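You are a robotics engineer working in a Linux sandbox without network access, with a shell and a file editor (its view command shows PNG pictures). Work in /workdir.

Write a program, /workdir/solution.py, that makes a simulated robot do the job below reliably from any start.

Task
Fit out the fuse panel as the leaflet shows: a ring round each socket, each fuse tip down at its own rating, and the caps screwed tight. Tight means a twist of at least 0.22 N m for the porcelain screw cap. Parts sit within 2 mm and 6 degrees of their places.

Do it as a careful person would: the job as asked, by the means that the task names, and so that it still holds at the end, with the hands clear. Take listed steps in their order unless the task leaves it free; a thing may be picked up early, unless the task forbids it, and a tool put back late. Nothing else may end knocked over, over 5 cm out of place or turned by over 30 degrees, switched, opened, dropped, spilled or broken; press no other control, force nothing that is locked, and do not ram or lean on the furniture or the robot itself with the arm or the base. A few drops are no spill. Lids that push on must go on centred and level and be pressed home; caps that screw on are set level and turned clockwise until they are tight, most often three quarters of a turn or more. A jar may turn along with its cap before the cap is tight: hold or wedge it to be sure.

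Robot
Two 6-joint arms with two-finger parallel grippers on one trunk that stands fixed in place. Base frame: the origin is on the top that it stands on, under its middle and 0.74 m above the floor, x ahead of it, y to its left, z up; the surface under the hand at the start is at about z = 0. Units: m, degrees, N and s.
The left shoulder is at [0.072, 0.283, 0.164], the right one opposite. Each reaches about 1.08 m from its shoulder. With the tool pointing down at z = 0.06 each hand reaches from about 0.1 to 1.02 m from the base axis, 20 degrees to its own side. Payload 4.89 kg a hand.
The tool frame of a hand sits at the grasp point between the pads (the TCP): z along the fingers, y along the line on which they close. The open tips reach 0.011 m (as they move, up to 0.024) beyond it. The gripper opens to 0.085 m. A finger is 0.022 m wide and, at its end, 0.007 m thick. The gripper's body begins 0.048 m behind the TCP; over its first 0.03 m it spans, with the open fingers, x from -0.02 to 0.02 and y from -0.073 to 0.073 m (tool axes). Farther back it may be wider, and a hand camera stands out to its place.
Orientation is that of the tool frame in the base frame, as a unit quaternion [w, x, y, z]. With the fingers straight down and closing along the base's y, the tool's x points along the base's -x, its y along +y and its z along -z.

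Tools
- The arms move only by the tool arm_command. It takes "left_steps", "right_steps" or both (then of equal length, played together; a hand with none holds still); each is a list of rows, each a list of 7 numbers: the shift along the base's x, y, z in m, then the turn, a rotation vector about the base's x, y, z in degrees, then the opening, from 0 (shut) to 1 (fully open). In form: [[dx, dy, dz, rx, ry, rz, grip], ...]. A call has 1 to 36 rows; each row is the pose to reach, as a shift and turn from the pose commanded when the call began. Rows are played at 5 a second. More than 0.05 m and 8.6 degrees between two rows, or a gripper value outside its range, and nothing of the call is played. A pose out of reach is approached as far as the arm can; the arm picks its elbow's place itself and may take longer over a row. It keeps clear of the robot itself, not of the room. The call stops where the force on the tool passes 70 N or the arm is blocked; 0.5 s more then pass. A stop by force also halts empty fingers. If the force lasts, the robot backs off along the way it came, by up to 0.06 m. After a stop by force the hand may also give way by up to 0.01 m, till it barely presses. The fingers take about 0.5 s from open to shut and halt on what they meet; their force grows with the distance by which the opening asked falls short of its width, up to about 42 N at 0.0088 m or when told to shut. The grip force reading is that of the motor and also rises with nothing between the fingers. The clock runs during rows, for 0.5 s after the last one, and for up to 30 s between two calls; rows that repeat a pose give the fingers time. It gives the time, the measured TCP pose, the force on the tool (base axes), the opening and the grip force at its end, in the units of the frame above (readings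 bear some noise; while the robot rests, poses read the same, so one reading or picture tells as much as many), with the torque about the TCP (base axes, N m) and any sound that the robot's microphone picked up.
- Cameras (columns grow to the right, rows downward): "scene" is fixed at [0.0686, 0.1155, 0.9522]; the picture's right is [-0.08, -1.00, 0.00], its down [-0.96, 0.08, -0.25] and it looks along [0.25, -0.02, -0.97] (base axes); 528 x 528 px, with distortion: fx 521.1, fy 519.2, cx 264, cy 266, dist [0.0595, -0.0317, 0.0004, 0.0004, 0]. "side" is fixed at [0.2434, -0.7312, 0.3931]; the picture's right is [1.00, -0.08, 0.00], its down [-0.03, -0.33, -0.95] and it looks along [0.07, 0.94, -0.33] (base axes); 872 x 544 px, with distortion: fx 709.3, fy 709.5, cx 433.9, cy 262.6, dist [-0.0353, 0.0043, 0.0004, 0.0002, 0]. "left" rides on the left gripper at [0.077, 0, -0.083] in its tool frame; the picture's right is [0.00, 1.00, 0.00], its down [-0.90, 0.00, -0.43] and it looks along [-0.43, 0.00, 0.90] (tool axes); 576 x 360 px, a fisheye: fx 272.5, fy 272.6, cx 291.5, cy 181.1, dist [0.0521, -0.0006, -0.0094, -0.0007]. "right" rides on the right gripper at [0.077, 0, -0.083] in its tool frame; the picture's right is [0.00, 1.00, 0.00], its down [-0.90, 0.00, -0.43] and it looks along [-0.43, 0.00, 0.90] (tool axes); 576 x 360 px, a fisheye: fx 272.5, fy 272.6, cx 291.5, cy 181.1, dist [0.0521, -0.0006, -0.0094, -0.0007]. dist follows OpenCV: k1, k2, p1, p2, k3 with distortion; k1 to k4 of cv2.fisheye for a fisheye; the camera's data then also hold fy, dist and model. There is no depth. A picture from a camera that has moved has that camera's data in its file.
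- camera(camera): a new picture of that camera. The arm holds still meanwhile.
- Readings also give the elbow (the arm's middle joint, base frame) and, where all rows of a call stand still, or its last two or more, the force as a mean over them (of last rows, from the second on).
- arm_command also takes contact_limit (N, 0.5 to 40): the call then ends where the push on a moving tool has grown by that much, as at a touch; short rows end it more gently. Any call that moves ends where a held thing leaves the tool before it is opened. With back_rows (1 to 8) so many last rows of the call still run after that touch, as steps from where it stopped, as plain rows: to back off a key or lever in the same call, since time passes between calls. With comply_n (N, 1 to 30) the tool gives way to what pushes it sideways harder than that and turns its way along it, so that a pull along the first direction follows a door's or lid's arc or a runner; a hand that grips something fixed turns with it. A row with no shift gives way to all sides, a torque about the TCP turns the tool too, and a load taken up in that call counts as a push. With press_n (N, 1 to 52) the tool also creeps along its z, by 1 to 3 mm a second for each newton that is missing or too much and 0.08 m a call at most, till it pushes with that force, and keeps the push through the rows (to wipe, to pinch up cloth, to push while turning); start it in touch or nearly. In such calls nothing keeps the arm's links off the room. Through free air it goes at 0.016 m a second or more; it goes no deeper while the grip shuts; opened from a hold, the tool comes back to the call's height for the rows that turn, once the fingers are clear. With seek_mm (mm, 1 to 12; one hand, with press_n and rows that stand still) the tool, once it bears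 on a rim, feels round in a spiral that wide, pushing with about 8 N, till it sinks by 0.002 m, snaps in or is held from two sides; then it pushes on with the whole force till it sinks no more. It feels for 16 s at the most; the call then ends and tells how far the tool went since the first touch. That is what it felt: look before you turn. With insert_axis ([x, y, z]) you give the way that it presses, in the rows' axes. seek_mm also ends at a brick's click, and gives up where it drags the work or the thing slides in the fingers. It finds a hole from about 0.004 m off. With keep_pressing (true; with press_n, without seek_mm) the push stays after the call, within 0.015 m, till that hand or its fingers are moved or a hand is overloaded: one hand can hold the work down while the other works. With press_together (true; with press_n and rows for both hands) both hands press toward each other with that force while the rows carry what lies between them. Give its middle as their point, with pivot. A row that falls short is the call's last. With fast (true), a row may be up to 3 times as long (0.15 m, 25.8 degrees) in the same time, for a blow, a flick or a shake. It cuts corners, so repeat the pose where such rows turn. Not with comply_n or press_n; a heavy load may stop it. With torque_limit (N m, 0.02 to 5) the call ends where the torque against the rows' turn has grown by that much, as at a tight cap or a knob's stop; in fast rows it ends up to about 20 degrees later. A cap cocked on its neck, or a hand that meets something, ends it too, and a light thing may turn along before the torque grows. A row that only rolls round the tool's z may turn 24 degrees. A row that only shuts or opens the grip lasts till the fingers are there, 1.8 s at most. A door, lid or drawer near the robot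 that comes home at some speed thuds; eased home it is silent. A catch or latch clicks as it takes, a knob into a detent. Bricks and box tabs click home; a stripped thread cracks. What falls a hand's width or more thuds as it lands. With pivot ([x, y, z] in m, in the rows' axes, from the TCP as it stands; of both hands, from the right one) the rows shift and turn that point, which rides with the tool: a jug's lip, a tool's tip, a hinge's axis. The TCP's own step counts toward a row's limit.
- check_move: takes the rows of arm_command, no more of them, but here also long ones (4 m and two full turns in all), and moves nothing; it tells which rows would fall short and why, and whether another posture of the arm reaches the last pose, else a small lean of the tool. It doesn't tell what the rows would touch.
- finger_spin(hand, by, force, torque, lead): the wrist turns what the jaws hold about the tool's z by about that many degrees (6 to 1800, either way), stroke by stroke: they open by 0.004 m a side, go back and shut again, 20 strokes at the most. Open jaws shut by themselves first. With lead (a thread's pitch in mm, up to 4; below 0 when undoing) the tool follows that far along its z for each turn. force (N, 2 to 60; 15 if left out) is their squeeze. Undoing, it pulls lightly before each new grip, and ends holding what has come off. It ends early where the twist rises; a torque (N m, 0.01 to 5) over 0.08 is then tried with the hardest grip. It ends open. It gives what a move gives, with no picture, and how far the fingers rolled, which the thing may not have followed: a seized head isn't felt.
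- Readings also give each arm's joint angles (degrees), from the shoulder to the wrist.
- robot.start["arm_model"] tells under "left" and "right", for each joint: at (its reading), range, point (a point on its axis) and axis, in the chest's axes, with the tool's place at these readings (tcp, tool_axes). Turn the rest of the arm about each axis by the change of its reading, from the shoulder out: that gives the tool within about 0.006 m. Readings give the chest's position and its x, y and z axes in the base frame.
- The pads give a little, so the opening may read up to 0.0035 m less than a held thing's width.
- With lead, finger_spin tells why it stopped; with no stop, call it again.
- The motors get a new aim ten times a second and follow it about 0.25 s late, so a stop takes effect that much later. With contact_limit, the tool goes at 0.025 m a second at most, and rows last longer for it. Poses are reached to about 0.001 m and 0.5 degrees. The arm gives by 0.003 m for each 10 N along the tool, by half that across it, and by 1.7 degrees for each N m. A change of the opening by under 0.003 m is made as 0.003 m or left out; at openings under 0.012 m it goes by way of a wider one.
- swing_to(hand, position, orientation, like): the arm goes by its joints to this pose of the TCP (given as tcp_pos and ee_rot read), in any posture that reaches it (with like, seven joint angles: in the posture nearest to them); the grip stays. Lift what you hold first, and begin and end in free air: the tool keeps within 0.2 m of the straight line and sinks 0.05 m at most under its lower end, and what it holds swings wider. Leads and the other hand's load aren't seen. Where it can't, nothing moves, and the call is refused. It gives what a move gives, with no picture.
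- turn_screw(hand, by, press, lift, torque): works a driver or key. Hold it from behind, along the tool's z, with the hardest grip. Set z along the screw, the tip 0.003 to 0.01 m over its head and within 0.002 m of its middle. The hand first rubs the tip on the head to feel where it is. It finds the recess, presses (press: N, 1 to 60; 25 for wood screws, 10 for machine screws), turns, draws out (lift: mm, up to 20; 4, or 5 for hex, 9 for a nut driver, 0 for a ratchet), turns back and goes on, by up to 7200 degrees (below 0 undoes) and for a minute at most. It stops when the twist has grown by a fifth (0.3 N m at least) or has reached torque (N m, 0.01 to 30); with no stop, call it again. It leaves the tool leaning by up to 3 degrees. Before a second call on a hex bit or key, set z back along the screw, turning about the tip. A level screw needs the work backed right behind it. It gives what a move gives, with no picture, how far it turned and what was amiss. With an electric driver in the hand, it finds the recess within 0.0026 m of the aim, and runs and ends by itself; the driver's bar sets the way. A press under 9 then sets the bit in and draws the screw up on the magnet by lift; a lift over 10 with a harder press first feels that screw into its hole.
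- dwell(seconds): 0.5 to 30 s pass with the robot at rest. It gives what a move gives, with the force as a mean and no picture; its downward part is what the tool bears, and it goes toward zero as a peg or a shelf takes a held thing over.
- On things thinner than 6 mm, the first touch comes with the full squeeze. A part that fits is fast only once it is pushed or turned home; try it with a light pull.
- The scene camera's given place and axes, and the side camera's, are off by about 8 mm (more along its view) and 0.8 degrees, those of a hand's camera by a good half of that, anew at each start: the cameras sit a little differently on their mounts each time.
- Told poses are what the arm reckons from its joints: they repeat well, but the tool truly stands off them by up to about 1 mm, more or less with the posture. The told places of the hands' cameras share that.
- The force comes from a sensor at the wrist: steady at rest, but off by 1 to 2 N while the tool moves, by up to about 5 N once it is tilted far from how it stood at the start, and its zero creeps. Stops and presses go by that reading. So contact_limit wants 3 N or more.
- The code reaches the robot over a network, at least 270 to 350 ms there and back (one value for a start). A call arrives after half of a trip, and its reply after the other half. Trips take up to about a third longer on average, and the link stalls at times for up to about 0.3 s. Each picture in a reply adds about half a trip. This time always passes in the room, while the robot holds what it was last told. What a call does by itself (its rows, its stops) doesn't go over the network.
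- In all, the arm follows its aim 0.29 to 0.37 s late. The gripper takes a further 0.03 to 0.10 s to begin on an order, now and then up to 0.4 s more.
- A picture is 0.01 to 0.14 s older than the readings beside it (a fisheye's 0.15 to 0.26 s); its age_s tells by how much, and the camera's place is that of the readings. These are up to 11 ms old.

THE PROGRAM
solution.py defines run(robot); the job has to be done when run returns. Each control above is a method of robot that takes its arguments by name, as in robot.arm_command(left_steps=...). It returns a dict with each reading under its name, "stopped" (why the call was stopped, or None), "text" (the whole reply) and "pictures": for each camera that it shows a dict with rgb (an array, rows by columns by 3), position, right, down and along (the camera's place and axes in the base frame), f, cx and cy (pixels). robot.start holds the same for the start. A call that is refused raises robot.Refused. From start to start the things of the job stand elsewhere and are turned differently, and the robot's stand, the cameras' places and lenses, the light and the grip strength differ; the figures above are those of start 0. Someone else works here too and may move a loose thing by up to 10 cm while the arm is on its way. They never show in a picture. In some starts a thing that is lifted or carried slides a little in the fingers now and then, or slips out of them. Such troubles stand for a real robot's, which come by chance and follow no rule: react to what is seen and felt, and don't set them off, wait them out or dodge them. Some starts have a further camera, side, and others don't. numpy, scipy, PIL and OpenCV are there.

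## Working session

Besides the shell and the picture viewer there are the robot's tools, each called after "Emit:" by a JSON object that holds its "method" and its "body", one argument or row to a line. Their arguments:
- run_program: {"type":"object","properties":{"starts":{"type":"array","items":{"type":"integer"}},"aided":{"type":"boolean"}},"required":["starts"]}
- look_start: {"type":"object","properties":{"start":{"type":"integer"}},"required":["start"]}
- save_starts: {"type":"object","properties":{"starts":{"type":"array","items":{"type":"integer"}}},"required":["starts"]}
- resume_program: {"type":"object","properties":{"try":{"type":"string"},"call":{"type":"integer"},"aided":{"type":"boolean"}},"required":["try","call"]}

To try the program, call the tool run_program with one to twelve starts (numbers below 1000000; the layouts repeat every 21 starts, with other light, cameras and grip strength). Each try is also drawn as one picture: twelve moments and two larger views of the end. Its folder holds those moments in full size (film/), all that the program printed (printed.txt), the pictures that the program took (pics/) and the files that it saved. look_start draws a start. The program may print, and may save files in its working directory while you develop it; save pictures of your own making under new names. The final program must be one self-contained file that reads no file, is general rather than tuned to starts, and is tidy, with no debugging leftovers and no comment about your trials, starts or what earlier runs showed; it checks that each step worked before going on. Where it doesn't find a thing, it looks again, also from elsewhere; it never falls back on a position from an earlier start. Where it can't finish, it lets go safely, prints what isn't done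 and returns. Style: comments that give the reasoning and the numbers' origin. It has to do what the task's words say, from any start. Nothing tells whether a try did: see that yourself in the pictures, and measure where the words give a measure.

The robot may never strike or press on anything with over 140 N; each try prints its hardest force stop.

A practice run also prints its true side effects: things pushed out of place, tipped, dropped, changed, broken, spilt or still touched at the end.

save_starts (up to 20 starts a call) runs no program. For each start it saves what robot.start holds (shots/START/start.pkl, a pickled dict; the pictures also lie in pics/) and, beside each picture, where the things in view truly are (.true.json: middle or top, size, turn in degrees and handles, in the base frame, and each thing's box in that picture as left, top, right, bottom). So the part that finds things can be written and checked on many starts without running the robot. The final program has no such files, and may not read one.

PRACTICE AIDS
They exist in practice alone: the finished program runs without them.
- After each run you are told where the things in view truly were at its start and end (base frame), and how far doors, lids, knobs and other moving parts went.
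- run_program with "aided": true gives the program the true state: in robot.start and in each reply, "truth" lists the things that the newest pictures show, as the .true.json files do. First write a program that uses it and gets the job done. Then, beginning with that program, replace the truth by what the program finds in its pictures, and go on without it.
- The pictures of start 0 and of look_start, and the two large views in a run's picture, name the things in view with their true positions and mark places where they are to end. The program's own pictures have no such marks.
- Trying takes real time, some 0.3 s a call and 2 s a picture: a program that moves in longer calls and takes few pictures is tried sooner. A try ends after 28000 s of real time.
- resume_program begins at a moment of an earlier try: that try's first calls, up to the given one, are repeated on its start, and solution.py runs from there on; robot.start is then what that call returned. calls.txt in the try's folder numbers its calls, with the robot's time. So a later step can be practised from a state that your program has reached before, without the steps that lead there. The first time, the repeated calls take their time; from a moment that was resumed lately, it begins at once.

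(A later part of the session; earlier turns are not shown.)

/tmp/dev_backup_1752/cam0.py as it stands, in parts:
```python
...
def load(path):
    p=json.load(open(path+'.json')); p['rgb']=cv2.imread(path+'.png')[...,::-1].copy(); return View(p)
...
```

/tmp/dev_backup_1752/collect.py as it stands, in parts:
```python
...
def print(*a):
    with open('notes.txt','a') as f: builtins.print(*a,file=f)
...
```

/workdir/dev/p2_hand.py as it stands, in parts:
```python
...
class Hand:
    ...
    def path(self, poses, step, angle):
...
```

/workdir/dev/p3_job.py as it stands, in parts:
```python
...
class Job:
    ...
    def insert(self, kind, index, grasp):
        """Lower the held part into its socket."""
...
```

Emit:
{"method": "run_program", "body": {
  "starts": [2,3,4,5,6,7,8,9],
  "aided": true
}}

```text
start 2: the program ran to its end; ended at 693 s after 279 calls; force stops 0; side effects: none; picture: runs/021_start2/film.png
truly, at the start (base frame, m): fuse panel middle [0.293, -0.026, 0.027], turned -108.0 degrees; porcelain ring middle [0.148, 0.255, 0.01], turned -37.0 degrees; ten amp fuse middle [0.311, 0.194, 0.029], turned -90.0 degrees; porcelain ring middle [0.311, 0.266, 0.014], turned -90.0 degrees; twenty amp fuse middle [0.381, 0.194, 0.029], turned -90.0 degrees; porcelain ring middle [0.381, 0.266, 0.014], turned -90.0 degrees; twenty-five amp fuse middle [0.241, 0.194, 0.029], turned -90.0 degrees; porcelain screw cap middle [0.241, -0.23, 0.025], turned 90.0 degrees; porcelain screw cap middle [0.311, -0.23, 0.025], turned 90.0 degrees; porcelain screw cap middle [0.381, -0.23, 0.025], turned 90.0 degrees; box of terminals middle [0.748, 0.265, 0.165], turned -89.0 degrees; box of crimp lugs middle [0.738, 0.417, 0.16],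 turned -91.0 degrees; box of terminals middle [0.748, -0.169, 0.215], turned -90.0 degrees; box of crimp lugs middle [0.738, -0.015, 0.2], turned -91.0 degrees; box of wood screws middle [0.733, 0.544, 0.23], turned -91.0 degrees; box of terminals middle [0.748, -0.167, 0.165], turned -91.0 degrees
truly, at the end (base frame, m): fuse panel middle [0.291, -0.025, 0.027], turned -108.0 degrees; porcelain ring middle [0.267, -0.098, 0.042], turned -74.0 degrees; ten amp fuse middle [0.315, 0.049, 0.041], turned -22.0 degrees; porcelain ring middle [0.315, 0.05, 0.042], turned -48.0 degrees; twenty amp fuse middle [0.291, -0.025, 0.041], turned -32.0 degrees; porcelain ring middle [0.291, -0.024, 0.042], turned -58.0 degrees; twenty-five amp fuse middle [0.267, -0.099, 0.041], turned -18.0 degrees; porcelain screw cap middle [0.291, -0.025, 0.063], turned -13.0 degrees; porcelain screw cap middle [0.315, 0.049, 0.063], turned -10.0 degrees; porcelain screw cap middle [0.267, -0.099, 0.063], turned -11.0 degrees; fuse cap tray middle [0.311, -0.23, 0.006], turned -90.0 degrees; fuse panel leaflet middle [0.553, -0.036, 0.133], turned -88.0 degrees; fuse tray middle [0.311, 0.23, 0.014], turned -90.0 degrees
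Socket 1: the right arm was stopped: stopped in row 4 (right hand): the held thing left the tool; the commanded pose is now the measured one.
Socket 2: test drop ring.
Socket 1: test drop fuse.
Socket 3: test drop fuse.
Socket 1: test drop cap.
All three sockets have their ring, their fuse and a tight cap.

start 3: the program ran to its end; ended at 910 s after 440 calls; force stops 0; side effects: none; picture: runs/021_start3/film.png
truly, at the start (base frame, m): fuse panel middle [0.284, 0.045, 0.027], turned 176.0 degrees; porcelain ring middle [0.185, 0.329, 0.01], turned 17.0 degrees; ten amp fuse middle [0.311, 0.194, 0.029], turned -90.0 degrees; porcelain ring middle [0.311, 0.266, 0.014], turned -90.0 degrees; twenty amp fuse middle [0.381, 0.194, 0.029], turned -90.0 degrees; porcelain ring middle [0.381, 0.266, 0.014], turned -90.0 degrees; twenty-five amp fuse middle [0.241, 0.194, 0.029], turned -90.0 degrees; porcelain screw cap middle [0.245, -0.181, 0.025], turned 83.0 degrees; porcelain screw cap middle [0.315, -0.189, 0.025], turned 83.0 degrees; porcelain screw cap middle [0.384, -0.197, 0.025], turned 83.0 degrees; box of crimp lugs middle [0.738, -0.015, 0.2], turned -91.0 degrees; fuse panel leaflet middle [0.552, 0.009, 0.133], turned -93.0 degrees; box of crimp lugs middle [0.738, -0.016, 0.16], turned -90.0 degrees; box of terminals middle [0.748, -0.169, 0.215], turned -90.0 degrees; box of wood screws middle [0.733, 0.126, 0.17], turned -91.0 degrees; box of terminals middle [0.748, -0.167, 0.165], turned -91.0 degrees
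truly, at the end (base frame, m): fuse panel middle [0.283, 0.046, 0.027], turned 176.0 degrees; porcelain ring middle [0.36, 0.04, 0.042], turned -138.0 degrees; ten amp fuse middle [0.361, 0.04, 0.041], turned -94.0 degrees; porcelain ring middle [0.283, 0.046, 0.042], turned -64.0 degrees; twenty amp fuse middle [0.283, 0.046, 0.041], turned -179.0 degrees; porcelain ring middle [0.206, 0.052, 0.042], turned -64.0 degrees; twenty-five amp fuse middle [0.205, 0.052, 0.041], turned -112.0 degrees; porcelain screw cap middle [0.361, 0.04, 0.063], turned 87.0 degrees; porcelain screw cap middle [0.205, 0.052, 0.063], turned 102.0 degrees; porcelain screw cap middle [0.283, 0.046, 0.063], turned 87.0 degrees; fuse tray middle [0.311, 0.23, 0.014], turned -90.0 degrees; fuse cap tray middle [0.315, -0.189, 0.006], turned -97.0 degrees; fuse panel leaflet middle [0.552, 0.009, 0.133], turned -93.0 degrees
Socket 2: test drop fuse.
The 20 A fuse has fallen over and is stood up again.
Socket 3: test drop fuse.
Socket 2: test drop cap.
Socket 3: test drop cap.
The cap has fallen over and is stood up again.
All three sockets have their ring, their fuse and a tight cap.

start 4: the program ran to its end; ended at 1509 s after 822 calls; force stops 0; side effects: none; picture: runs/021_start4/film.png
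truly, at the start (base frame, m): fuse panel middle [0.283, 0.025, 0.027], turned -161.0 degrees; porcelain ring middle [0.241, 0.266, 0.014], turned -90.0 degrees; ten amp fuse middle [0.311, 0.194, 0.029], turned -90.0 degrees; porcelain ring middle [0.311, 0.266, 0.014], turned -90.0 degrees; twenty amp fuse middle [0.381, 0.194, 0.029], turned -90.0 degrees; porcelain ring middle [0.381, 0.266, 0.014], turned -90.0 degrees; twenty-five amp fuse middle [0.241, 0.194, 0.029], turned -90.0 degrees; porcelain screw cap middle [0.24, -0.241, 0.025], turned 101.0 degrees; porcelain screw cap middle [0.308, -0.227, 0.025], turned 101.0 degrees; porcelain screw cap middle [0.377, -0.214, 0.025], turned 101.0 degrees; box of wood screws middle [0.733, 0.544, 0.23], turned -91.0 degrees; box of crimp lugs middle [0.738, 0.417, 0.16], turned -91.0 degrees; box of terminals middle [0.748, -0.169, 0.215], turned -90.0 degrees; box of wood screws middle [0.733, 0.545, 0.17], turned -90.0 degrees; box of terminals middle [0.748, -0.167, 0.165], turned -91.0 degrees; fuse panel leaflet middle [0.562, 0.008, 0.133], turned -92.0 degrees
truly, at the end (base frame, m): fuse panel middle [0.282, 0.026, 0.027], turned -161.0 degrees; porcelain ring middle [0.283, 0.026, 0.042], turned -100.0 degrees; ten amp fuse middle [0.356, 0.052, 0.041], turned -116.0 degrees; porcelain ring middle [0.357, 0.052, 0.042], turned -100.0 degrees; twenty amp fuse middle [0.282, 0.026, 0.041], turned -63.0 degrees; porcelain ring middle [0.209, 0.0, 0.042], turned -100.0 degrees; twenty-five amp fuse middle [0.209, 0.0, 0.041], turned -85.0 degrees; porcelain screw cap middle [0.209, 0.0, 0.063], turned -57.0 degrees; porcelain screw cap middle [0.356, 0.052, 0.063], turned 129.0 degrees; porcelain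 screw cap middle [0.282, 0.026, 0.063], turned -79.0 degrees; fuse tray middle [0.311, 0.23, 0.014], turned -90.0 degrees; fuse cap tray middle [0.308, -0.227, 0.006], turned -79.0 degrees; fuse panel leaflet middle [0.578, 0.001, 0.133], turned -97.0 degrees
Socket 1: test drop ring.
Socket 1: test drop fuse.
The 10 A fuse has fallen over and is stood up again.
Socket 2: test drop fuse.
The 20 A fuse has fallen over and is stood up again.
Socket 1: test drop cap.
Socket 2: test drop cap.
Socket 3: the left arm was stopped: stopped in row 4 (left hand): the held thing left the tool; the commanded pose is now the measured one.
The cap has fallen over and is stood up again.
Socket 3: the left arm was stopped: stopped in row 6 (left hand): the held thing left the tool; the commanded pose is now the measured one.
The cap has fallen over and is stood up again.
Socket 3: test drop cap.
The cap has fallen over and is stood up again.
Socket 3: the left arm was stopped: stopped in row 5 (left hand): the held thing left the tool; the commanded pose is now the measured one.
The cap has fallen over and is stood up again.
All three sockets have their ring, their fuse and a tight cap.

start 5: the program ran to its end; ended at 1479 s after 903 calls; force stops 0; side effects: none; picture: runs/021_start5/film.png
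truly, at the start (base frame, m): fuse panel middle [0.272, -0.028, 0.027], turned -149.0 degrees; porcelain ring middle [0.172, 0.264, 0.01], turned 15.0 degrees; ten amp fuse middle [0.311, 0.194, 0.029], turned -90.0 degrees; porcelain ring middle [0.311, 0.266, 0.014], turned -90.0 degrees; twenty amp fuse middle [0.381, 0.194, 0.029], turned -90.0 degrees; porcelain ring middle [0.381, 0.266, 0.014], turned -90.0 degrees; twenty-five amp fuse middle [0.241, 0.194, 0.029], turned -90.0 degrees; porcelain screw cap middle [0.229, -0.24, 0.025], turned 94.0 degrees; porcelain screw cap middle [0.299, -0.235, 0.025], turned 94.0 degrees; porcelain screw cap middle [0.369, -0.23, 0.025], turned 94.0 degrees; box of terminals middle [0.748, 0.265, 0.165], turned -89.0 degrees; box of crimp lugs middle [0.738, 0.417, 0.16], turned -91.0 degrees; fuse panel leaflet middle [0.563, -0.033, 0.133], turned -90.0 degrees; box of terminals middle [0.748, -0.169, 0.215], turned -90.0 degrees; box of terminals middle [0.748, -0.167, 0.165], turned -91.0 degrees; box of crimp lugs middle [0.738, -0.015, 0.2], turned -91.0 degrees
truly, at the end (base frame, m): fuse panel middle [0.272, -0.028, 0.027], turned -149.0 degrees; porcelain ring middle [0.339, 0.012, 0.042], turned -85.0 degrees; ten amp fuse middle [0.34, 0.011, 0.041], turned -162.0 degrees; porcelain ring middle [0.273, -0.028, 0.042], turned -89.0 degrees; twenty amp fuse middle [0.389, 0.228, 0.015], turned 71.0 degrees; porcelain ring middle [0.205, -0.068, 0.042], turned -33.0 degrees; twenty-five amp fuse middle [0.241, 0.193, 0.029], turned -90.0 degrees; porcelain screw cap middle [0.229, -0.24, 0.025], turned 94.0 degrees; porcelain screw cap middle [0.29, -0.228, 0.025], turned 64.0 degrees; porcelain screw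 cap middle [0.384, -0.245, 0.025], turned 94.0 degrees; fuse cap tray middle [0.299, -0.235, 0.006], turned -86.0 degrees; fuse panel leaflet middle [0.563, -0.033, 0.133], turned -90.0 degrees; box of terminals middle [0.748, -0.169, 0.215], turned -90.0 degrees; box of terminals middle [0.748, -0.167, 0.165], turned -91.0 degrees; box of wall plugs middle [0.743, -0.483, 0.26], turned -90.0 degrees; box of wall plugs middle [0.743, -0.486, 0.18], turned -91.0 degrees
Socket 1: test drop fuse.
The 10 A fuse has fallen over and is stood up again.
Socket 2: test drop fuse.
The 20 A fuse has fallen over and is stood up again.
Socket 2: the fallen fuse can not be gripped.
The 20 A fuse has fallen over and is stood up again.
Socket 2: the fallen fuse can not be gripped.
The 20 A fuse has fallen over and is stood up again.
Socket 2: the fallen fuse can not be gripped.
The 20 A fuse has fallen over and is stood up again.
Socket 2: the fallen fuse can not be gripped.
The 20 A fuse has fallen over and is stood up again.
Socket 2: the fallen fuse can not be gripped.
Giving up: the 20 A fuse could not be fitted.
Not done: fuse in socket 2, fuse in socket 3, cap in socket 1, cap in socket 2, cap in socket 3

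start 6: the program ran to its end; ended at 916 s after 448 calls; force stops 0; side effects: none; picture: runs/021_start6/film.png
truly, at the start (base frame, m): fuse panel middle [0.28, -0.02, 0.027], turned 35.0 degrees; porcelain ring middle [0.152, 0.24, 0.01], turned -82.0 degrees; ten amp fuse middle [0.311, 0.194, 0.029], turned -90.0 degrees; porcelain ring middle [0.311, 0.266, 0.014], turned -90.0 degrees; twenty amp fuse middle [0.381, 0.194, 0.029], turned -90.0 degrees; porcelain ring middle [0.381, 0.266, 0.014], turned -90.0 degrees; twenty-five amp fuse middle [0.241, 0.194, 0.029], turned -90.0 degrees; porcelain screw cap middle [0.228, -0.246, 0.025], turned 98.0 degrees; porcelain screw cap middle [0.297, -0.236, 0.025], turned 98.0 degrees; porcelain screw cap middle [0.366, -0.227, 0.025], turned 98.0 degrees; box of wood screws middle [0.733, 0.544, 0.23], turned -91.0 degrees; box of wood screws middle [0.733, 0.545, 0.17], turned -90.0 degrees; box of crimp lugs middle [0.738, 0.417, 0.16], turned -91.0 degrees; box of terminals middle [0.748, -0.169, 0.215], turned -90.0 degrees; box of wood screws middle [0.817, 0.546, 0.23], turned -90.0 degrees; box of terminals middle [0.748, -0.167, 0.165], turned -91.0 degrees
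truly, at the end (base frame, m): fuse panel middle [0.279, -0.018, 0.027], turned 35.0 degrees; porcelain ring middle [0.342, 0.027, 0.042], turned -75.0 degrees; ten amp fuse middle [0.215, -0.063, 0.041], turned -57.0 degrees; porcelain ring middle [0.215, -0.064, 0.042], turned -85.0 degrees; twenty amp fuse middle [0.278, -0.018, 0.041], turned -99.0 degrees; porcelain ring middle [0.279, -0.018, 0.042], turned -84.0 degrees; twenty-five amp fuse middle [0.342, 0.027, 0.041], turned -70.0 degrees; porcelain screw cap middle [0.215, -0.063, 0.063], turned 138.0 degrees; porcelain screw cap middle [0.342, 0.027, 0.063], turned -126.0 degrees; porcelain screw cap middle [0.279, -0.018, 0.063], turned 80.0 degrees; fuse panel leaflet middle [0.557, -0.014, 0.133], turned -92.0 degrees; fuse tray middle [0.31, 0.231, 0.014], turned -90.0 degrees; fuse cap tray middle [0.297, -0.236, 0.006], turned -82.0 degrees; box of crimp lugs middle [0.738, -0.015, 0.2], turned -91.0 degrees; box of crimp lugs middle [0.738, -0.016, 0.16], turned -90.0 degrees; box of wood screws middle [0.733, 0.126, 0.17], turned -91.0 degrees
Socket 1: test drop ring.
Socket 2: test drop ring.
Socket 3: test drop ring.
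Socket 1: test drop fuse.
Socket 2: test drop fuse.
The 20 A fuse has fallen over and is stood up again.
Socket 2: test drop cap.
The cap has fallen over and is stood up again.
All three sockets have their ring, their fuse and a tight cap.

start 7: the program ran to its end; ended at 1912 s after 1431 calls; force stops 0; side effects: none; picture: runs/021_start7/film.png
truly, at the start (base frame, m): fuse panel middle [0.292, 0.041, 0.027], turned -14.0 degrees; porcelain ring middle [0.145, 0.259, 0.01], turned 93.0 degrees; ten amp fuse middle [0.311, 0.194, 0.029], turned -90.0 degrees; porcelain ring middle [0.311, 0.266, 0.014], turned -90.0 degrees; twenty amp fuse middle [0.381, 0.194, 0.029], turned -90.0 degrees; porcelain ring middle [0.381, 0.266, 0.014], turned -90.0 degrees; twenty-five amp fuse middle [0.241, 0.194, 0.029], turned -90.0 degrees; porcelain screw cap middle [0.228, -0.206, 0.025], turned 98.0 degrees; porcelain screw cap middle [0.297, -0.197, 0.025], turned 98.0 degrees; porcelain screw cap middle [0.366, -0.188, 0.025], turned 98.0 degrees; box of wood screws middle [0.733, 0.544, 0.23], turned -91.0 degrees; box of wood screws middle [0.733, 0.545, 0.17], turned -90.0 degrees; box of terminals middle [0.748, -0.169, 0.215], turned -90.0 degrees; box of crimp lugs middle [0.738, -0.015, 0.2], turned -91.0 degrees; box of crimp lugs middle [0.738, 0.417, 0.16], turned -91.0 degrees; box of terminals middle [0.748, -0.167, 0.165], turned -91.0 degrees
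truly, at the end (base frame, m): fuse panel middle [0.292, 0.041, 0.027], turned -14.0 degrees; porcelain ring middle [0.216, 0.061, 0.042], turned 141.0 degrees; ten amp fuse middle [0.216, 0.061, 0.041], turned -119.0 degrees; porcelain ring middle [0.292, 0.041, 0.042], turned -134.0 degrees; twenty amp fuse middle [0.292, 0.041, 0.041], turned -89.0 degrees; porcelain ring middle [0.368, 0.021, 0.042], turned -74.0 degrees; twenty-five amp fuse middle [0.283, 0.187, 0.015], turned 166.0 degrees; porcelain screw cap middle [0.228, -0.206, 0.025], turned 98.0 degrees; porcelain screw cap middle [0.297, -0.197, 0.025], turned 98.0 degrees; porcelain screw cap middle [0.366, -0.188, 0.025], turned 98.0 degrees; fuse tray middle [0.311, 0.23, 0.014], turned -90.0 degrees; fuse panel leaflet middle [0.55, 0.041, 0.133], turned -88.0 degrees; fuse cap tray middle [0.297, -0.197, 0.006], turned -82.0 degrees; orange work t-shirt middle [0.273, 0.519, 0.04], its own corners (two of the hem, then the upper outer ends) [[0.152, 0.522, 0.002], [0.282, 0.531, 0.002], [0.176, 0.406, 0.009], [0.188, 0.583, 0.001]], the middle of its top edge [0.388, 0.493, 0.005], 14% lying open
Socket 1: test drop fuse.
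The 10 A fuse has fallen over and is stood up again.
Socket 3: test drop fuse.
Socket 3: the 25 A fuse could not be taken.
Socket 3: the 25 A fuse could not be taken.
Socket 3: the 25 A fuse could not be taken.
Socket 3: the 25 A fuse could not be taken.
Socket 3: the 25 A fuse could not be taken.
Giving up: the 25 A fuse could not be fitted.
Not done: fuse in socket 3, cap in socket 1, cap in socket 2, cap in socket 3

start 8: the program ran to its end; ended at 1413 s after 913 calls; force stops 0; side effects: none; picture: runs/021_start8/film.png
truly, at the start (base frame, m): fuse panel middle [0.209, -0.006, 0.027], turned 23.0 degrees; porcelain ring middle [0.253, 0.345, 0.01], turned -179.0 degrees; ten amp fuse middle [0.311, 0.194, 0.029], turned -90.0 degrees; porcelain ring middle [0.311, 0.266, 0.014], turned -90.0 degrees; twenty amp fuse middle [0.381, 0.194, 0.029], turned -90.0 degrees; porcelain ring middle [0.381, 0.266, 0.014], turned -90.0 degrees; twenty-five amp fuse middle [0.241, 0.194, 0.029], turned -90.0 degrees; porcelain screw cap middle [0.236, -0.208, 0.025], turned 87.0 degrees; porcelain screw cap middle [0.306, -0.212, 0.025], turned 87.0 degrees; porcelain screw cap middle [0.376, -0.216, 0.025], turned 87.0 degrees; box of crimp lugs middle [0.738, -0.015, 0.2], turned -91.0 degrees; fuse panel leaflet middle [0.554, -0.108, 0.133], turned -88.0 degrees; box of crimp lugs middle [0.738, -0.016, 0.16], turned -90.0 degrees; box of terminals middle [0.748, -0.169, 0.215], turned -90.0 degrees; box of terminals middle [0.748, -0.167, 0.165], turned -91.0 degrees; box of wood screws middle [0.733, 0.126, 0.17], turned -91.0 degrees
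truly, at the end (base frame, m): fuse panel middle [0.209, -0.006, 0.027], turned 23.0 degrees; porcelain ring middle [0.137, -0.037, 0.042], turned -176.0 degrees; ten amp fuse middle [0.355, 0.218, 0.015], turned -66.0 degrees; porcelain ring middle [0.21, -0.006, 0.042], turned -98.0 degrees; twenty amp fuse middle [0.382, 0.194, 0.029], turned -89.0 degrees; porcelain ring middle [0.281, 0.024, 0.042], turned -87.0 degrees; twenty-five amp fuse middle [0.241, 0.194, 0.029], turned -90.0 degrees; porcelain screw cap middle [0.236, -0.208, 0.025], turned 87.0 degrees; porcelain screw cap middle [0.306, -0.212, 0.025], turned 87.0 degrees; porcelain screw cap middle [0.376, -0.216, 0.025], turned 87.0 degrees; fuse tray middle [0.311, 0.23, 0.014], turned -90.0 degrees; orange work t-shirt middle [0.273, 0.519, 0.04], its own corners (two of the hem, then the upper outer ends) [[0.151, 0.522, 0.002], [0.282, 0.531, 0.002], [0.175, 0.406, 0.009], [0.187, 0.583, 0.001]], the middle of its top edge [0.388, 0.493, 0.005], 14% lying open; box of wood screws middle [0.733, 0.126, 0.17], turned -91.0 degrees; box of terminals middle [0.748, 0.265, 0.165], turned -89.0 degrees; fuse panel leaflet middle [0.554, -0.108, 0.133], turned -88.0 degrees; box of crimp lugs middle [0.738, 0.417, 0.16], turned -91.0 degrees
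Socket 3: test drop ring.
Socket 1: test drop fuse.
The 10 A fuse has fallen over and is stood up again.
Socket 1: the fallen fuse can not be gripped.
The 10 A fuse has fallen over and is stood up again.
Socket 1: the fallen fuse can not be gripped.
The 10 A fuse has fallen over and is stood up again.
Socket 1: the fallen fuse can not be gripped.
The 10 A fuse has fallen over and is stood up again.
Socket 1: the fallen fuse can not be gripped.
The 10 A fuse has fallen over and is stood up again.
Socket 1: the fallen fuse can not be gripped.
Giving up: the 10 A fuse could not be fitted.
Not done: fuse in socket 1, fuse in socket 2, fuse in socket 3, cap in socket 1, cap in socket 2, cap in socket 3

start 9: the program ran to its end; ended at 1265 s after 659 calls; force stops 0; side effects: none; picture: runs/021_start9/film.png
truly, at the start (base frame, m): fuse panel middle [0.267, -0.06, 0.027], turned 13.0 degrees; porcelain ring middle [0.257, 0.343, 0.01], turned -108.0 degrees; ten amp fuse middle [0.311, 0.194, 0.029], turned -90.0 degrees; porcelain ring middle [0.311, 0.266, 0.014], turned -90.0 degrees; twenty amp fuse middle [0.381, 0.194, 0.029], turned -90.0 degrees; porcelain ring middle [0.381, 0.266, 0.014], turned -90.0 degrees; twenty-five amp fuse middle [0.241, 0.194, 0.029], turned -90.0 degrees; porcelain screw cap middle [0.235, -0.245, 0.025], turned 93.0 degrees; porcelain screw cap middle [0.305, -0.241, 0.025], turned 93.0 degrees; porcelain screw cap middle [0.375, -0.238, 0.025], turned 93.0 degrees; box of terminals middle [0.748, -0.169, 0.215], turned -90.0 degrees; box of terminals middle [0.748, -0.167, 0.165], turned -91.0 degrees; box of terminals middle [0.748, 0.265, 0.165], turned -89.0 degrees; box of crimp lugs middle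 [0.738, 0.417, 0.16], turned -91.0 degrees; box of crimp lugs middle [0.738, -0.015, 0.2], turned -91.0 degrees; box of crimp lugs middle [0.738, -0.016, 0.16], turned -90.0 degrees
truly, at the end (base frame, m): fuse panel middle [0.267, -0.058, 0.027], turned 13.0 degrees; porcelain ring middle [0.191, -0.076, 0.042], turned -119.0 degrees; ten amp fuse middle [0.191, -0.075, 0.041], turned -94.0 degrees; porcelain ring middle [0.267, -0.058, 0.042], turned -107.0 degrees; twenty amp fuse middle [0.267, -0.058, 0.041], turned 20.0 degrees; porcelain ring middle [0.343, -0.041, 0.042], turned -113.0 degrees; twenty-five amp fuse middle [0.343, -0.041, 0.041], turned 21.0 degrees; porcelain screw cap middle [0.343, -0.041, 0.063], turned -169.0 degrees; porcelain screw cap middle [0.191, -0.075, 0.063], turned 111.0 degrees; porcelain screw cap middle [0.267, -0.058, 0.063], turned 114.0 degrees; fuse panel leaflet middle [0.548, 0.005, 0.133], turned -94.0 degrees; fuse cap tray middle [0.305, -0.241, 0.006], turned -87.0 degrees; fuse tray middle [0.311, 0.232, 0.014], turned -89.0 degrees; box of crimp lugs middle [0.738, -0.015, 0.2], turned -91.0 degrees; box of crimp lugs middle [0.738, -0.016, 0.16], turned -90.0 degrees; box of terminals middle [0.748, -0.169, 0.215], turned -90.0 degrees
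Socket 1: test drop ring.
Socket 1: the right arm was stopped: stopped in row 4 (right hand): the held thing left the tool; the commanded pose is now the measured one.
Socket 2: test drop fuse.
The 20 A fuse has fallen over and is stood up again.
Socket 3: test drop fuse.
The 25 A fuse has fallen over and is stood up again.
Socket 1: test drop cap.
The cap has fallen over and is stood up again.
Socket 3: test drop cap.
The cap has fallen over and is stood up again.
All three sockets have their ring, their fuse and a tight cap.
```

```bash
cd /workdir && f(){ sed -n "/$2/,\$p" runs/021_start$1/notes.txt | grep -v "lookouts\|look_round\|# note\|check " | cut -c1-210 | head -$3; }; echo ==5; f 5 "DROP fuse blue" 42; echo ==8; f 8 "DROP fuse red" 40
```

```text
==5
DROP fuse blue
170 t265 r fit>recover>go [378.2 191.2 145.6] yaw 20 gap 85.1 F [-0.2, -0.4, -0.3] Mz -0.03    
   # likely_spots [ 315.  -254.6] [218.2 292. ] [247.7 211.6] [389.6 234.6] [ 374.1 -252.4] [ 252.4 -258.5] [674.1 239.4] [205.2 205.9] [295.9 309.5] [390.6 293.5] [ 228.4 -266.8] [ 823.4 -302.2] [ 384.7 -213.9
208 t322 r use>fold>go [ 479.9 -419.8  299.8] yaw -63 gap 85.1 F [0.6, -0.1, -0.3] Mz 0.0    
209 t324 r use>fold>swing [ 438.4 -318.6  434.4] yaw -5 gap 85.1 F [0.6, 0.0, -0.7] Mz 0.0    
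210 t326 r use>fold>swing [ 349.3 -654.4  565.7] yaw -60 gap 85.1 F [0.1, -0.5, -0.3] Mz 0.0    
211 t329 r use>fold>swing [ 132.4 -778.1  622.1] yaw -100 gap 85.1 F [0.5, 0.0, -0.5] Mz 0.0    
212 t331 r use>fold>swing [-173.2 -745.7  624. ] yaw -145 gap 85.1 F [0.2, -1.3, -0.2] Mz -0.01    
213 t334 l use>unfold>swing [132.2 777.9 622.5] yaw 100 gap 85.1 F [-0.7, 0.4, -0.4] Mz 0.0    
214 t336 l use>unfold>swing [349.1 653.6 565.5] yaw 60 gap 85.1 F [-0.4, 0.4, 0.1] Mz 0.02    
215 t339 l use>unfold>swing [439.  318.4 434.1] yaw 5 gap 85.1 F [-0.2, 0.2, -0.1] Mz 0.0    
220 t347 l use>calibrate>go [272.6 -28.3 135.4] yaw 61 gap 85.1 F [0.2, 0.5, 0.6] Mz 0.03    
221 camera use>calibrate>look
223 t352 l use>calibrate>go [272.3 -28.1 119.4] yaw -49 gap 85.1 F [0.1, 0.7, 0.7] Mz 0.0    
224 camera use>calibrate>look
226 t357 l use>calibrate>go [272.7 -28.5 135.1] yaw -159 gap 85.1 F [0.1, 0.6, -0.3] Mz -0.01    
227 camera use>calibrate>look
   # find_fallen [ 289.9 -241.4   25. ] axis [-0.42 -0.32 -0.85]
   # find_clearing [0.51 0.44 0.  ]
242 t389 l g>take_fallen>go [ 294.  -238.2   89.6] yaw 37 gap 37.6 F [-0.3, 0.5, -0.1] Mz 0.01    
243 t392 l g>take_fallen>feel [ 294.3 -238.    50.1] yaw 37 gap 37.6 F [-0.5, 0.2, 0.3] Mz 0.02 {'contact_limit': 4}   
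244 t393 l g>take_fallen>jaws [ 294.2 -238.    50.4] yaw 37 gap 34.4 F [-0.4, 0.5, 0.9] Mz 0.03    
245 t395 l g>take_fallen>jaws [ 294.2 -237.9   50.3] yaw 37 gap 37.1 F [-0.5, 0.4, 0.3] Mz 0.02    
246 t396 l g>take_fallen>go [ 294.1 -238.6  144.7] yaw 37 gap 37.1 F [0.2, 0.4, -0.5] Mz -0.02    
   # take_fallen None
   # find_fallen [ 301.5 -251.5   25.6] axis [ 0.24 -0.96 -0.12]
257 t412 l g>take_fallen>go [ 299.  -240.6   83.8] yaw -76 gap 37.1 F [0.1, 0.4, 0.1] Mz 0.0    
258 t415 l g>take_fallen>feel [ 298.8 -240.4   43.5] yaw -76 gap 37.1 F [-0.3, -0.4, 0.1] Mz 0.0 {'contact_limit': 4}   
259 t416 l g>take_fallen>jaws [ 298.8 -240.4   43.9] yaw -76 gap 34.4 F [-0.6, 0.5, 0.8] Mz 0.0    
260 t418 l g>take_fallen>jaws [ 298.8 -240.4   43.8] yaw -76 gap 37.6 F [0.0, -0.1, 0.0] Mz -0.01    
261 t420 l g>take_fallen>go [ 298.9 -240.   144.7] yaw -76 gap 37.6 F [-0.5, 0.5, -0.8] Mz 0.0    
   # take_fallen None
   # find_fallen [ 287.9 -242.8   23.1] axis [-0.57 -0.41 -0.71]
272 t438 l g>take_fallen>go [ 292.8 -239.4   85.7] yaw -54 gap 38.1 F [-0.6, 0.1, 0.9] Mz 0.0    
273 t440 l g>take_fallen>feel [ 293.3 -239.4   68.7] yaw -54 gap 38.1 F [-0.1, 0.3, 1.7] Mz 0.02 {'contact_limit': 4} stopped in row 6 (left hand): the force on the tool changed   
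274 t442 l g>take_fallen>go [ 293.3 -239.3   69.5] yaw -54 gap 38.1 F [-0.3, 0.1, 0.1] Mz 0.01    
275 t443 l g>take_fallen>go [ 293.2 -239.6  144.9] yaw -54 gap 38.1 F [0.3, 0.4, -1.0] Mz 0.0    
   # take_fallen None
   # find_fallen [ 300.  -251.7   25.4] axis [ 0.14 -0.98 -0.15]
286 t461 l g>take_fallen>go [ 300.  -250.2   82.4] yaw -82 gap 38.1 F [-0.2, 0.8, 0.5] Mz 0.02    
287 t464 l g>take_fallen>feel [ 299.9 -249.9   42.5] yaw -82 gap 38.1 F [0.1, 1.0, 0.5] Mz 0.01 {'contact_limit': 4}   
288 t466 l g>take_fallen>jaws [ 299.9 -250.2   42.9] yaw -82 gap 32.8 F [-0.3, -0.2, 1.5] Mz 0.01    
==8
DROP fuse red
96 t141 r fit>recover>go [317.9 202.  145.4] yaw 20 gap 85.1 F [0.3, 0.3, -0.3] Mz -0.01    
   # likely_spots [357.6 217.9] [157.3 540.8] [ 461.6 -209.8]
   # find_fallen [355.8 218.1  15.5] axis [0.92 0.4  0.04]
   # find_clearing [ 0.51 -0.48  0.  ]
148 t216 r g>take_fallen>go [356.  218.2  75.9] yaw -66 gap 66.4 F [0.1, -0.1, -0.2] Mz 0.03    
149 t218 r g>take_fallen>feel [356.5 218.2  45.5] yaw -66 gap 66.4 F [0.1, -0.2, 1.2] Mz 0.01 {'contact_limit': 4} stopped in row 8 (right hand): the force on the tool changed  
150 t219 r g>take_fallen>go [356.4 218.1  46.4] yaw -66 gap 66.4 F [0.5, -0.5, -0.4] Mz 0.01    
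151 t221 r g>take_fallen>go [356.6 218.2 145.1] yaw -66 gap 66.4 F [0.3, 0.0, -0.7] Mz 0.02    
   # take_fallen None
   # find_fallen [355.9 218.   15.4] axis [0.92 0.4  0.06]
162 t238 r g>take_fallen>go [356.1 218.5  71.6] yaw -67 gap 66.4 F [0.1, 0.0, -0.1] Mz 0.02    
163 t241 r g>take_fallen>feel [355.8 218.8  45.3] yaw -67 gap 66.4 F [0.4, -0.5, 1.5] Mz 0.0 {'contact_limit': 4} stopped in row 8 (right hand): the force on the tool changed  
164 t242 r g>take_fallen>go [356.  218.7  46.6] yaw -67 gap 66.4 F [-0.1, -0.3, -0.2] Mz 0.0    
165 t244 r g>take_fallen>go [356.4 218.  145.1] yaw -67 gap 66.4 F [0.1, -0.8, -0.5] Mz -0.01    
   # take_fallen None
   # find_fallen [355.8 218.   15.5] axis [0.91 0.4  0.04]
176 t264 r g>take_fallen>go [356.2 218.1  75.6] yaw 24 gap 37.6 F [0.3, -0.3, 0.4] Mz 0.01    
177 t265 r g>take_fallen>feel [356.5 218.1  73.4] yaw 24 gap 37.6 F [-0.1, -0.1, -0.3] Mz -0.01 {'contact_limit': 4} stopped in row 3 (right hand): the force on the tool changed  
178 t267 r g>take_fallen>go [356.1 218.1  74.8] yaw 24 gap 37.6 F [0.3, 0.0, -0.7] Mz 0.0    
179 t268 r g>take_fallen>go [356.2 218.3 145.2] yaw 24 gap 37.6 F [0.1, -0.6, -1.1] Mz 0.0    
   # take_fallen None
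   # find_fallen [355.9 218.2  15.3] axis [0.91 0.4  0.05]
190 t286 r g>take_fallen>go [347.7 214.6  76.1] yaw 24 gap 37.3 F [0.0, -0.6, -0.2] Mz 0.01    
191 t288 r g>take_fallen>feel [347.5 214.7  51. ] yaw 24 gap 37.3 F [0.7, 0.1, 1.6] Mz 0.0 {'contact_limit': 4} stopped in row 8 (right hand): the force on the tool changed  
192 t289 r g>take_fallen>go [347.2 214.6  52.6] yaw 24 gap 37.3 F [0.4, -0.2, -0.2] Mz 0.0    
193 t291 r g>take_fallen>go [347.4 214.5 144.4] yaw 24 gap 37.3 F [0.1, -0.1, -0.7] Mz -0.02    
   # take_fallen None
   # find_fallen [356.2 218.3  14.4] axis [ 0.92  0.38 -0.01]
204 t309 r g>take_fallen>go [356.  218.3  70.7] yaw 23 gap 37.3 F [0.1, 0.0, 0.2] Mz 0.0    
205 t310 r g>take_fallen>feel [355.6 218.3  68.1] yaw 22 gap 37.3 F [-0.5, -0.5, 0.6] Mz 0.0 {'contact_limit': 4} stopped in row 3 (right hand): the force on the tool changed  
206 t311 r g>take_fallen>go [355.8 218.4  69.4] yaw 23 gap 37.3 F [0.1, -0.4, -0.4] Mz 0.0    
207 t313 r g>take_fallen>go [356.2 218.6 145.4] yaw 23 gap 37.3 F [0.0, -0.6, -0.9] Mz 0.01    
   # take_fallen None
   # find_fallen [355.9 218.3  15.1] axis [0.91 0.41 0.04]
218 t331 r g>take_fallen>go [347.5 213.9  70.9] yaw 24 gap 37.3 F [0.6, -0.1, 0.1] Mz 0.0    
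219 t333 r g>take_fallen>feel [347.5 214.4  51.1] yaw 24 gap 37.3 F [0.5, -0.3, 0.8] Mz 0.0 {'contact_limit': 4} stopped in row 6 (right hand): the force on the tool changed  
220 t334 r g>take_fallen>go [347.4 214.1  52. ] yaw 24 gap 37.3 F [0.4, 0.0, -0.2] Mz 0.0    
221 t336 r g>take_fallen>go [347.4 214.2 145.1] yaw 24 gap 37.3 F [-0.1, -0.1, -1.1] Mz -0.01    
   # take_fallen None
```

```bash
cd /workdir && sed -n "/DROP fuse yellow/,\$p" runs/021_start7/notes.txt | grep -v "lookouts>\|look_round>\|check " | cut -c1-170 | head -60
```

```text
DROP fuse yellow
221 t334 r fit>recover>go [238.9 201.2 145.3] yaw -10 gap 84.8 F [-1.3, 0.4, -0.2] Mz -0.01    
   # note 
   # note 
   # note cap[ 229.  -207.3   46. ]
   # note cap[ 297.7 -198.5   46. ] cap[ 367.9 -188.5   46. ]
   # note 
   # note cap[ 228.4 -206.8   46. ] cap[ 297.6 -197.7   46. ] cap[ 367.1 -188.5   46. ]
   # note yellow[258.5 133.1  50. ] cap[ 228.1 -207.6   46. ] cap[ 297.5 -198.2   46. ] cap[ 367.1 -188.9   46. ]
244 t363 r pick2>pick>go [258.8 133.1 116. ] yaw -10 gap 40.4 F [-1.9, -0.1, 0.0] Mz 0.01    
245 camera pick2>pick>look
   # note 
   # note 
   # note cap[ 229.2 -207.6   46. ]
   # note cap[ 297.8 -198.5   46. ] cap[ 368.  -188.7   46. ]
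   # note cap[ 228.3 -207.4   46. ] cap[ 297.6 -198.2   46. ] cap[ 367.1 -188.9   46. ]
   # note 
   # note 
   # note yellow[258.7 133.6  50. ] cap[ 228.2 -207.3   46. ] cap[ 297.6 -198.    46. ] cap[ 367.2 -188.5   46. ]
268 t393 r pick2>pick>go [258.9 133.7 116.9] yaw 50 gap 40.4 F [-1.0, 0.1, 0.3] Mz 0.0    
269 camera pick2>pick>look
   # note 
   # note 
   # note cap[ 229.  -208.1   46. ]
   # note cap[ 297.7 -198.5   46. ] cap[ 367.8 -188.4   46. ]
   # note cap[ 228.3 -207.6   46. ] cap[ 297.8 -198.4   46. ] cap[ 367.3 -189.2   46. ]
   # note 
   # note 
   # note yellow[258.6 132.8  50. ] cap[ 228.  -207.9   46. ] cap[ 297.4 -198.6   46. ] cap[ 367.  -189.2   46. ]
   # note 
   # note 
   # note 
   # find_fallen None
   # note 
   # note cap[ 229.2 -207.4   46. ]
   # note cap[ 297.6 -198.6   46. ] cap[ 367.8 -188.6   46. ]
   # note cap[ 228.7 -207.6   46. ] cap[ 298.1 -198.4   46. ] cap[ 367.6 -188.9   46. ]
   # note 
   # note 
   # note yellow[258.3 133.2  50. ] cap[ 227.9 -207.4   46. ] cap[ 297.3 -197.9   46. ] cap[ 366.8 -188.6   46. ]
322 t465 r pick2>pick>go [258.5 133.2 116.6] yaw -60 gap 39.6 F [-1.4, -0.1, -0.8] Mz 0.01    
323 camera pick2>pick>look
   # note 
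   # note 
   # note cap[ 229.2 -208.    46. ]
   # note cap[ 297.6 -198.8   46. ] cap[ 367.8 -188.8   46. ]
   # note cap[ 228.5 -207.3   46. ] cap[ 297.8 -198.1   46. ] cap[ 367.2 -188.6   46. ]
   # note 
   # note 
   # note yellow[259.1 133.8  50. ] cap[ 228.4 -207.4   46. ] cap[ 298.  -198.2   46. ] cap[ 367.6 -188.8   46. ]
346 t498 r pick2>pick>go [258.8 133.9 116.6] yaw 80 gap 40.4 F [-2.1, 0.2, 0.4] Mz 0.0    
347 camera pick2>pick>look
   # note 
   # note 
   # note cap[ 229.3 -207.4   46. ]
   # note cap[ 297.5 -198.6   46. ] cap[ 367.8 -188.6   46. ]
   # note cap[ 228.4 -207.7   46. ] cap[ 297.8 -198.5   46. ] cap[ 367.2 -189.1   46. ]
   # note 
   # note 
   # note yellow[258.9 133.1  50. ] cap[ 228.3 -207.4   46. ] cap[ 297.7 -198.    46. ] cap[ 367.3 -188.7   46. ]
```

```bash
cd /workdir && sed -n "/left the tool/,\$p" runs/021_start4/notes.txt | grep -v "lookouts>\|look_round>\|check \|# note\|camera\|fold>" | cut -c1-200 | head -75; python - <<'EOF'
import sys; sys.path.insert(0,'/workdir/dev')
import pickle,numpy as np
L=pickle.load(open('/workdir/runs/021_start4/log.pkl','rb')); last=None
for e in L:
    for t in e['truth'] or []:
        if 'leaflet' in t['name']:
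            c=np.round(t['centre'],3)
            if last is None or np.abs(c-last).max()>.0015: print(e['n'],e['who'],c,e['last'][e['side']+'_tcp_pos']); last=c
            lastn=e['n']
EOF
```

```text
418 t802 l pick>take>go [ 244.4 -241.8  144.7] yaw -0 gap 0.0 F [-0.5, -0.3, -0.6] Mz -0.01  stopped in row 4 (left hand): the held thing left the tool;   
419 t804 l fit>recover>go [ 244.5 -241.8  144.6] yaw -0 gap 40.0 F [-0.6, -0.2, -0.2] Mz -0.01    
   # likely_spots [ 322.7 -237.5] [363.2 -21.3] [394.   97.8] [364.7   6.4] [ 439.7 -597.9] [590.5 606.2] [658.9 329.8] [108.7 533.6] [344.7 -91.3] [ 521.1 -198.5]
   # find_fallen [ 320.8 -236.6   20.8] axis [0.39 0.92 0.06]
   # find_clearing [0.51 0.44 0.  ]
471 t879 l g>take_fallen>go [ 320.8 -237.2   76. ] yaw 67 gap 50.8 F [-0.1, -0.3, 0.3] Mz 0.0    
472 t882 l g>take_fallen>feel [ 320.7 -236.7   36.3] yaw 67 gap 50.8 F [-0.6, 0.0, -0.5] Mz 0.0 {'contact_limit': 4}   
473 t884 l g>take_fallen>jaws [ 320.6 -236.7   36.4] yaw 67 gap 34.8 F [-0.1, 0.0, -0.4] Mz 0.0    
474 t886 l g>take_fallen>go [ 321.  -236.3  145.2] yaw 67 gap 34.8 F [-0.1, -0.5, -0.6] Mz -0.01    
   # take_fallen [  0.2  -0.  -15.6] axis [ 1.   -0.    0.07]
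476 t888 l stand_up>set_down>go [380.9 -22.2 144.9] yaw 74 gap 0.0 F [-0.5, -0.4, -0.5] Mz 0.0  stopped in row 6 (left hand): the held thing left the tool;  {'heard': 'thud'} 
477 t889 l fit>recover>go [380.9 -22.3 144.9] yaw 74 gap 40.0 F [-0.2, -1.1, -0.2] Mz -0.01    
   # likely_spots [ 266.1 -124.4] [393.4  97.2] [ 81.8 585.3] [476.2  48.5] [365.6   3.7] [361.5 -24.3] [594.3 252.6] [ 339.2 -102.8] [ 342.8 -131. ] [381.3 -86.5] [220.7  58.6] [ 439.  -562.9] [ 521.
   # find_fallen [ 266.7 -123.    18.4] axis [ 0.39  0.92 -0.06]
   # find_clearing [0.51 0.44 0.  ]
529 t970 l g>take_fallen>go [ 266.6 -122.4   74.5] yaw 67 gap 50.8 F [-0.5, -0.6, 0.1] Mz -0.01    
530 t972 l g>take_fallen>feel [ 267.  -122.9   35.2] yaw 67 gap 50.8 F [-0.3, 0.1, 0.2] Mz -0.01 {'contact_limit': 4}   
531 t974 l g>take_fallen>jaws [ 266.9 -122.9   35.4] yaw 67 gap 34.8 F [-0.8, 0.3, 0.2] Mz -0.01    
532 t976 l g>take_fallen>go [ 266.4 -122.7  144.5] yaw 67 gap 34.8 F [-0.6, -0.3, -0.5] Mz -0.02    
   # take_fallen [ -0.2   0.  -17. ] axis [ 1.    0.   -0.06]
534 t982 l stand_up>set_down>go [510.3 439.2  49.4] yaw 90 gap 34.8 F [0.2, -0.5, 0.8] Mz -0.01    
535 t984 l stand_up>set_down>feel [510.2 439.2  35.2] yaw 90 gap 34.8 F [-0.8, -0.5, 0.7] Mz -0.01 {'contact_limit': 3} stopped in row 5 (left hand): the force on the tool changed   
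536 t985 l stand_up>set_down>jaws [510.2 439.2  35.2] yaw 90 gap 39.6 F [-0.6, -0.2, 0.8] Mz -0.01    
537 t987 r rescue>stand_up>set_down [-172.3 -746.8  624. ] yaw -145 gap 36.8 F [-1.4, 0.8, -0.2] Mz 0.02 {'seconds': 1}   
538 t988 l set_down>let_go>jaws [510.2 439.2  35.2] yaw 90 gap 47.6 F [-0.7, -0.4, 0.4] Mz -0.01    
539 t990 l set_down>let_go>go [510.1 439.  127.9] yaw 90 gap 47.6 F [-0.3, -0.2, 0.0] Mz -0.02    
540 t991 l stand_up>set_down>go [510.3 438.7 129. ] yaw 90 gap 47.6 F [-1.1, 0.3, -0.2] Mz -0.01    
   # find_fallen [508.1 439.9  18.2] axis [-0.01  1.   -0.04]
551 t1010 l g>take_fallen>go [507.5 457.3  72.5] yaw 91 gap 51.2 F [-1.7, -0.1, 0.5] Mz 0.16    
552 t1013 l g>take_fallen>feel [507.8 457.5  32.2] yaw 91 gap 51.2 F [-1.8, -0.7, 0.8] Mz 0.15 {'contact_limit': 4}   
553 t1014 l g>take_fallen>jaws [507.8 457.5  32.3] yaw 91 gap 34.8 F [-1.7, -0.3, 0.5] Mz 0.12    
554 t1016 l g>take_fallen>go [507.9 457.5 145.1] yaw 91 gap 34.8 F [-1.4, 0.0, -1.3] Mz 0.11    
   # take_fallen [ -0.5  -0.  -22.6] axis [ 0.68 -0.    0.74]
556 t1021 l stand_up>set_down>go [510.2 426.1  54. ] yaw 90 gap 34.8 F [0.9, 1.3, 1.3] Mz 0.08    
557 t1023 l stand_up>set_down>feel [510.8 426.3  37.8] yaw 90 gap 34.8 F [1.0, 1.6, 2.0] Mz 0.07 {'contact_limit': 3} stopped in row 5 (left hand): the force on the tool changed   
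558 t1024 l stand_up>set_down>jaws [509.8 425.7  38. ] yaw 90 gap 39.6 F [1.2, 1.5, 1.4] Mz 0.11    
559 t1026 r rescue>stand_up>set_down [-172.3 -746.8  624. ] yaw -145 gap 36.8 F [-0.7, 0.6, 0.2] Mz 0.02 {'seconds': 1}   
560 t1028 l set_down>let_go>jaws [509.8 425.7  37.9] yaw 90 gap 47.6 F [1.2, 1.6, 1.5] Mz 0.11    
561 t1029 l set_down>let_go>go [510.1 426.1 128.4] yaw 90 gap 48.0 F [0.8, 1.4, 0.7] Mz 0.06    
562 t1032 l stand_up>set_down>go [510.4 426.2 128.3] yaw 90 gap 48.0 F [-0.4, -0.5, 0.7] Mz -0.02    
   # find_fallen [511.7 441.7  21.9] axis [-0.07 -0.02  1.  ]
573 t1047 l pick2>pick>go [510.9 441.  101.9] yaw -20 gap 50.4 F [-0.6, -0.8, 1.3] Mz 0.0    
575 t1049 l pick>take>go [510.8 441.   77.4] yaw -20 gap 50.4 F [-0.5, -0.7, 1.1] Mz 0.0    
   # stands_at ok
577 t1052 l pick>take>feel [510.9 440.9  41.3] yaw -20 gap 50.4 F [-0.3, -0.4, 0.3] Mz 0.0 {'contact_limit': 5}   
   # find_held cap [-0.3  0.   0.7 -0. ] same
579 t1055 l pick>take>jaws [511.  440.9  41.6] yaw -20 gap 34.8 F [-0.3, -0.8, 1.0] Mz 0.0    
580 t1057 l pick>take>go [510.8 441.  145.5] yaw -20 gap 34.8 F [-0.7, -0.7, 0.0] Mz -0.01    
581 t1058 l fit>pick2>go [515.6 437.1 127.1] yaw -20 gap 34.8 F [-0.9, -1.4, 0.1] Mz 0.05    
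582 t1060 l fit>pick2>jaws [515.5 437.1 127.1] yaw -20 gap 85.2 F [-0.1, -0.7, 0.6] Mz 0.01   {'heard': 'thud'} 
DROP cap None
583 t1061 l fit>recover>go [515.4 436.7 145.3] yaw -20 gap 85.2 F [-0.7, -0.2, 0.0] Mz 0.0    
   # likely_spots [590.6 411.7] [361.5 -14. ] [ 320.8 -602. ] [588.  593.5] [193.4 -41.2] [ 436.6 -584.2] [660.8 326.6]
   # find_fallen [591.8 412.4  22.5] axis [ 0.1   0.01 -1.  ]
   # find_clearing [0.51 0.44 0.  ]
635 t1133 l g>take_fallen>go [591.9 412.2  77.6] yaw 7 gap 51.2 F [-0.6, -1.2, 1.2] Mz -0.01    
636 t1135 l g>take_fallen>feel [591.9 412.3  37.9] yaw 7 gap 51.2 F [-0.2, -0.6, 0.3] Mz 0.01 {'contact_limit': 4}   
637 t1137 l g>take_fallen>jaws [592.  412.2  38.3] yaw 7 gap 34.5 F [-0.3, -0.7, 0.6] Mz -0.01    
638 t1139 l g>take_fallen>go [589.4 412.2 145. ] yaw 7 gap 34.5 F [-0.4, -0.5, -0.1] Mz -0.02    
   # take_fallen [ -0.1   0.  -15.8] axis [ 0.1 -0.  -1. ]
640 t1145 l stand_up>set_down>go [509.4 429.9  52.8] yaw 90 gap 34.5 F [1.1, 1.3, 2.1] Mz 0.1    
641 t1147 l stand_up>set_down>feel [510.4 430.5  39.9] yaw 90 gap 34.5 F [0.9, 0.9, 2.8] Mz 0.05 {'contact_limit': 3} stopped in row 5 (left hand): the force on the tool changed   
642 t1148 l stand_up>set_down>jaws [510.3 430.5  39.9] yaw 90 gap 39.6 F [0.6, 1.1, 1.9] Mz 0.05    
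643 t1150 r rescue>stand_up>set_down [-172.3 -746.8  624. ] yaw -145 gap 36.8 F [-1.1, 0.4, 0.0] Mz 0.03 {'seconds': 1}   
644 t1152 l set_down>let_go>jaws [510.3 430.5  39.9] yaw 90 gap 47.6 F [0.4, 0.7, 1.7] Mz 0.04    
645 t1153 l set_down>let_go>go [509.4 430.1 127.7] yaw 90 gap 47.6 F [0.6, 1.3, 1.4] Mz 0.04    
646 t1156 l stand_up>set_down>go [510.5 429.8 127.9] yaw 90 gap 47.6 F [-1.1, -0.4, 0.5] Mz 0.0    
   # find_fallen [511.  461.7  22.3] axis [ 0.09  0.03 -1.  ]
657 t1173 l g>take_fallen>go [511.1 461.9  77.5] yaw 21 gap 51.2 F [-0.5, -0.2, 0.9] Mz -0.01    
658 t1175 l g>take_fallen>feel [510.5 461.6  37.8] yaw 21 gap 51.2 F [-0.3, -0.4, 1.0] Mz 0.0 {'contact_limit': 4}   
659 t1177 l g>take_fallen>jaws [510.5 461.7  38.2] yaw 21 gap 34.5 F [-0.2, -1.0, 0.9] Mz 0.01    
660 t1179 l g>take_fallen>go [508.5 460.6 145. ] yaw 21 gap 34.5 F [-0.5, 0.3, -0.2] Mz -0.01    
   # take_fallen [  0.4  -0.  -15.9] axis [ 0.09 -0.   -1.  ]
662 t1184 l stand_up>set_down>go [510.  429.3  52.7] yaw 90 gap 34.5 F [0.8, 1.1, 1.7] Mz 0.07    
663 t1186 l stand_up>set_down>feel [510.1 429.7  39.9] yaw 90 gap 34.5 F [0.7, 1.0, 2.6] Mz 0.03 {'contact_limit': 3} stopped in row 5 (left hand): the force on the tool changed   
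9 calibrate>lookouts>look [0.562 0.008 0.133] [0.26, -0.0, 0.2396]
811 insert>bring>look [0.578 0.001 0.133] [0.2087, -0.0004, 0.1445]
```

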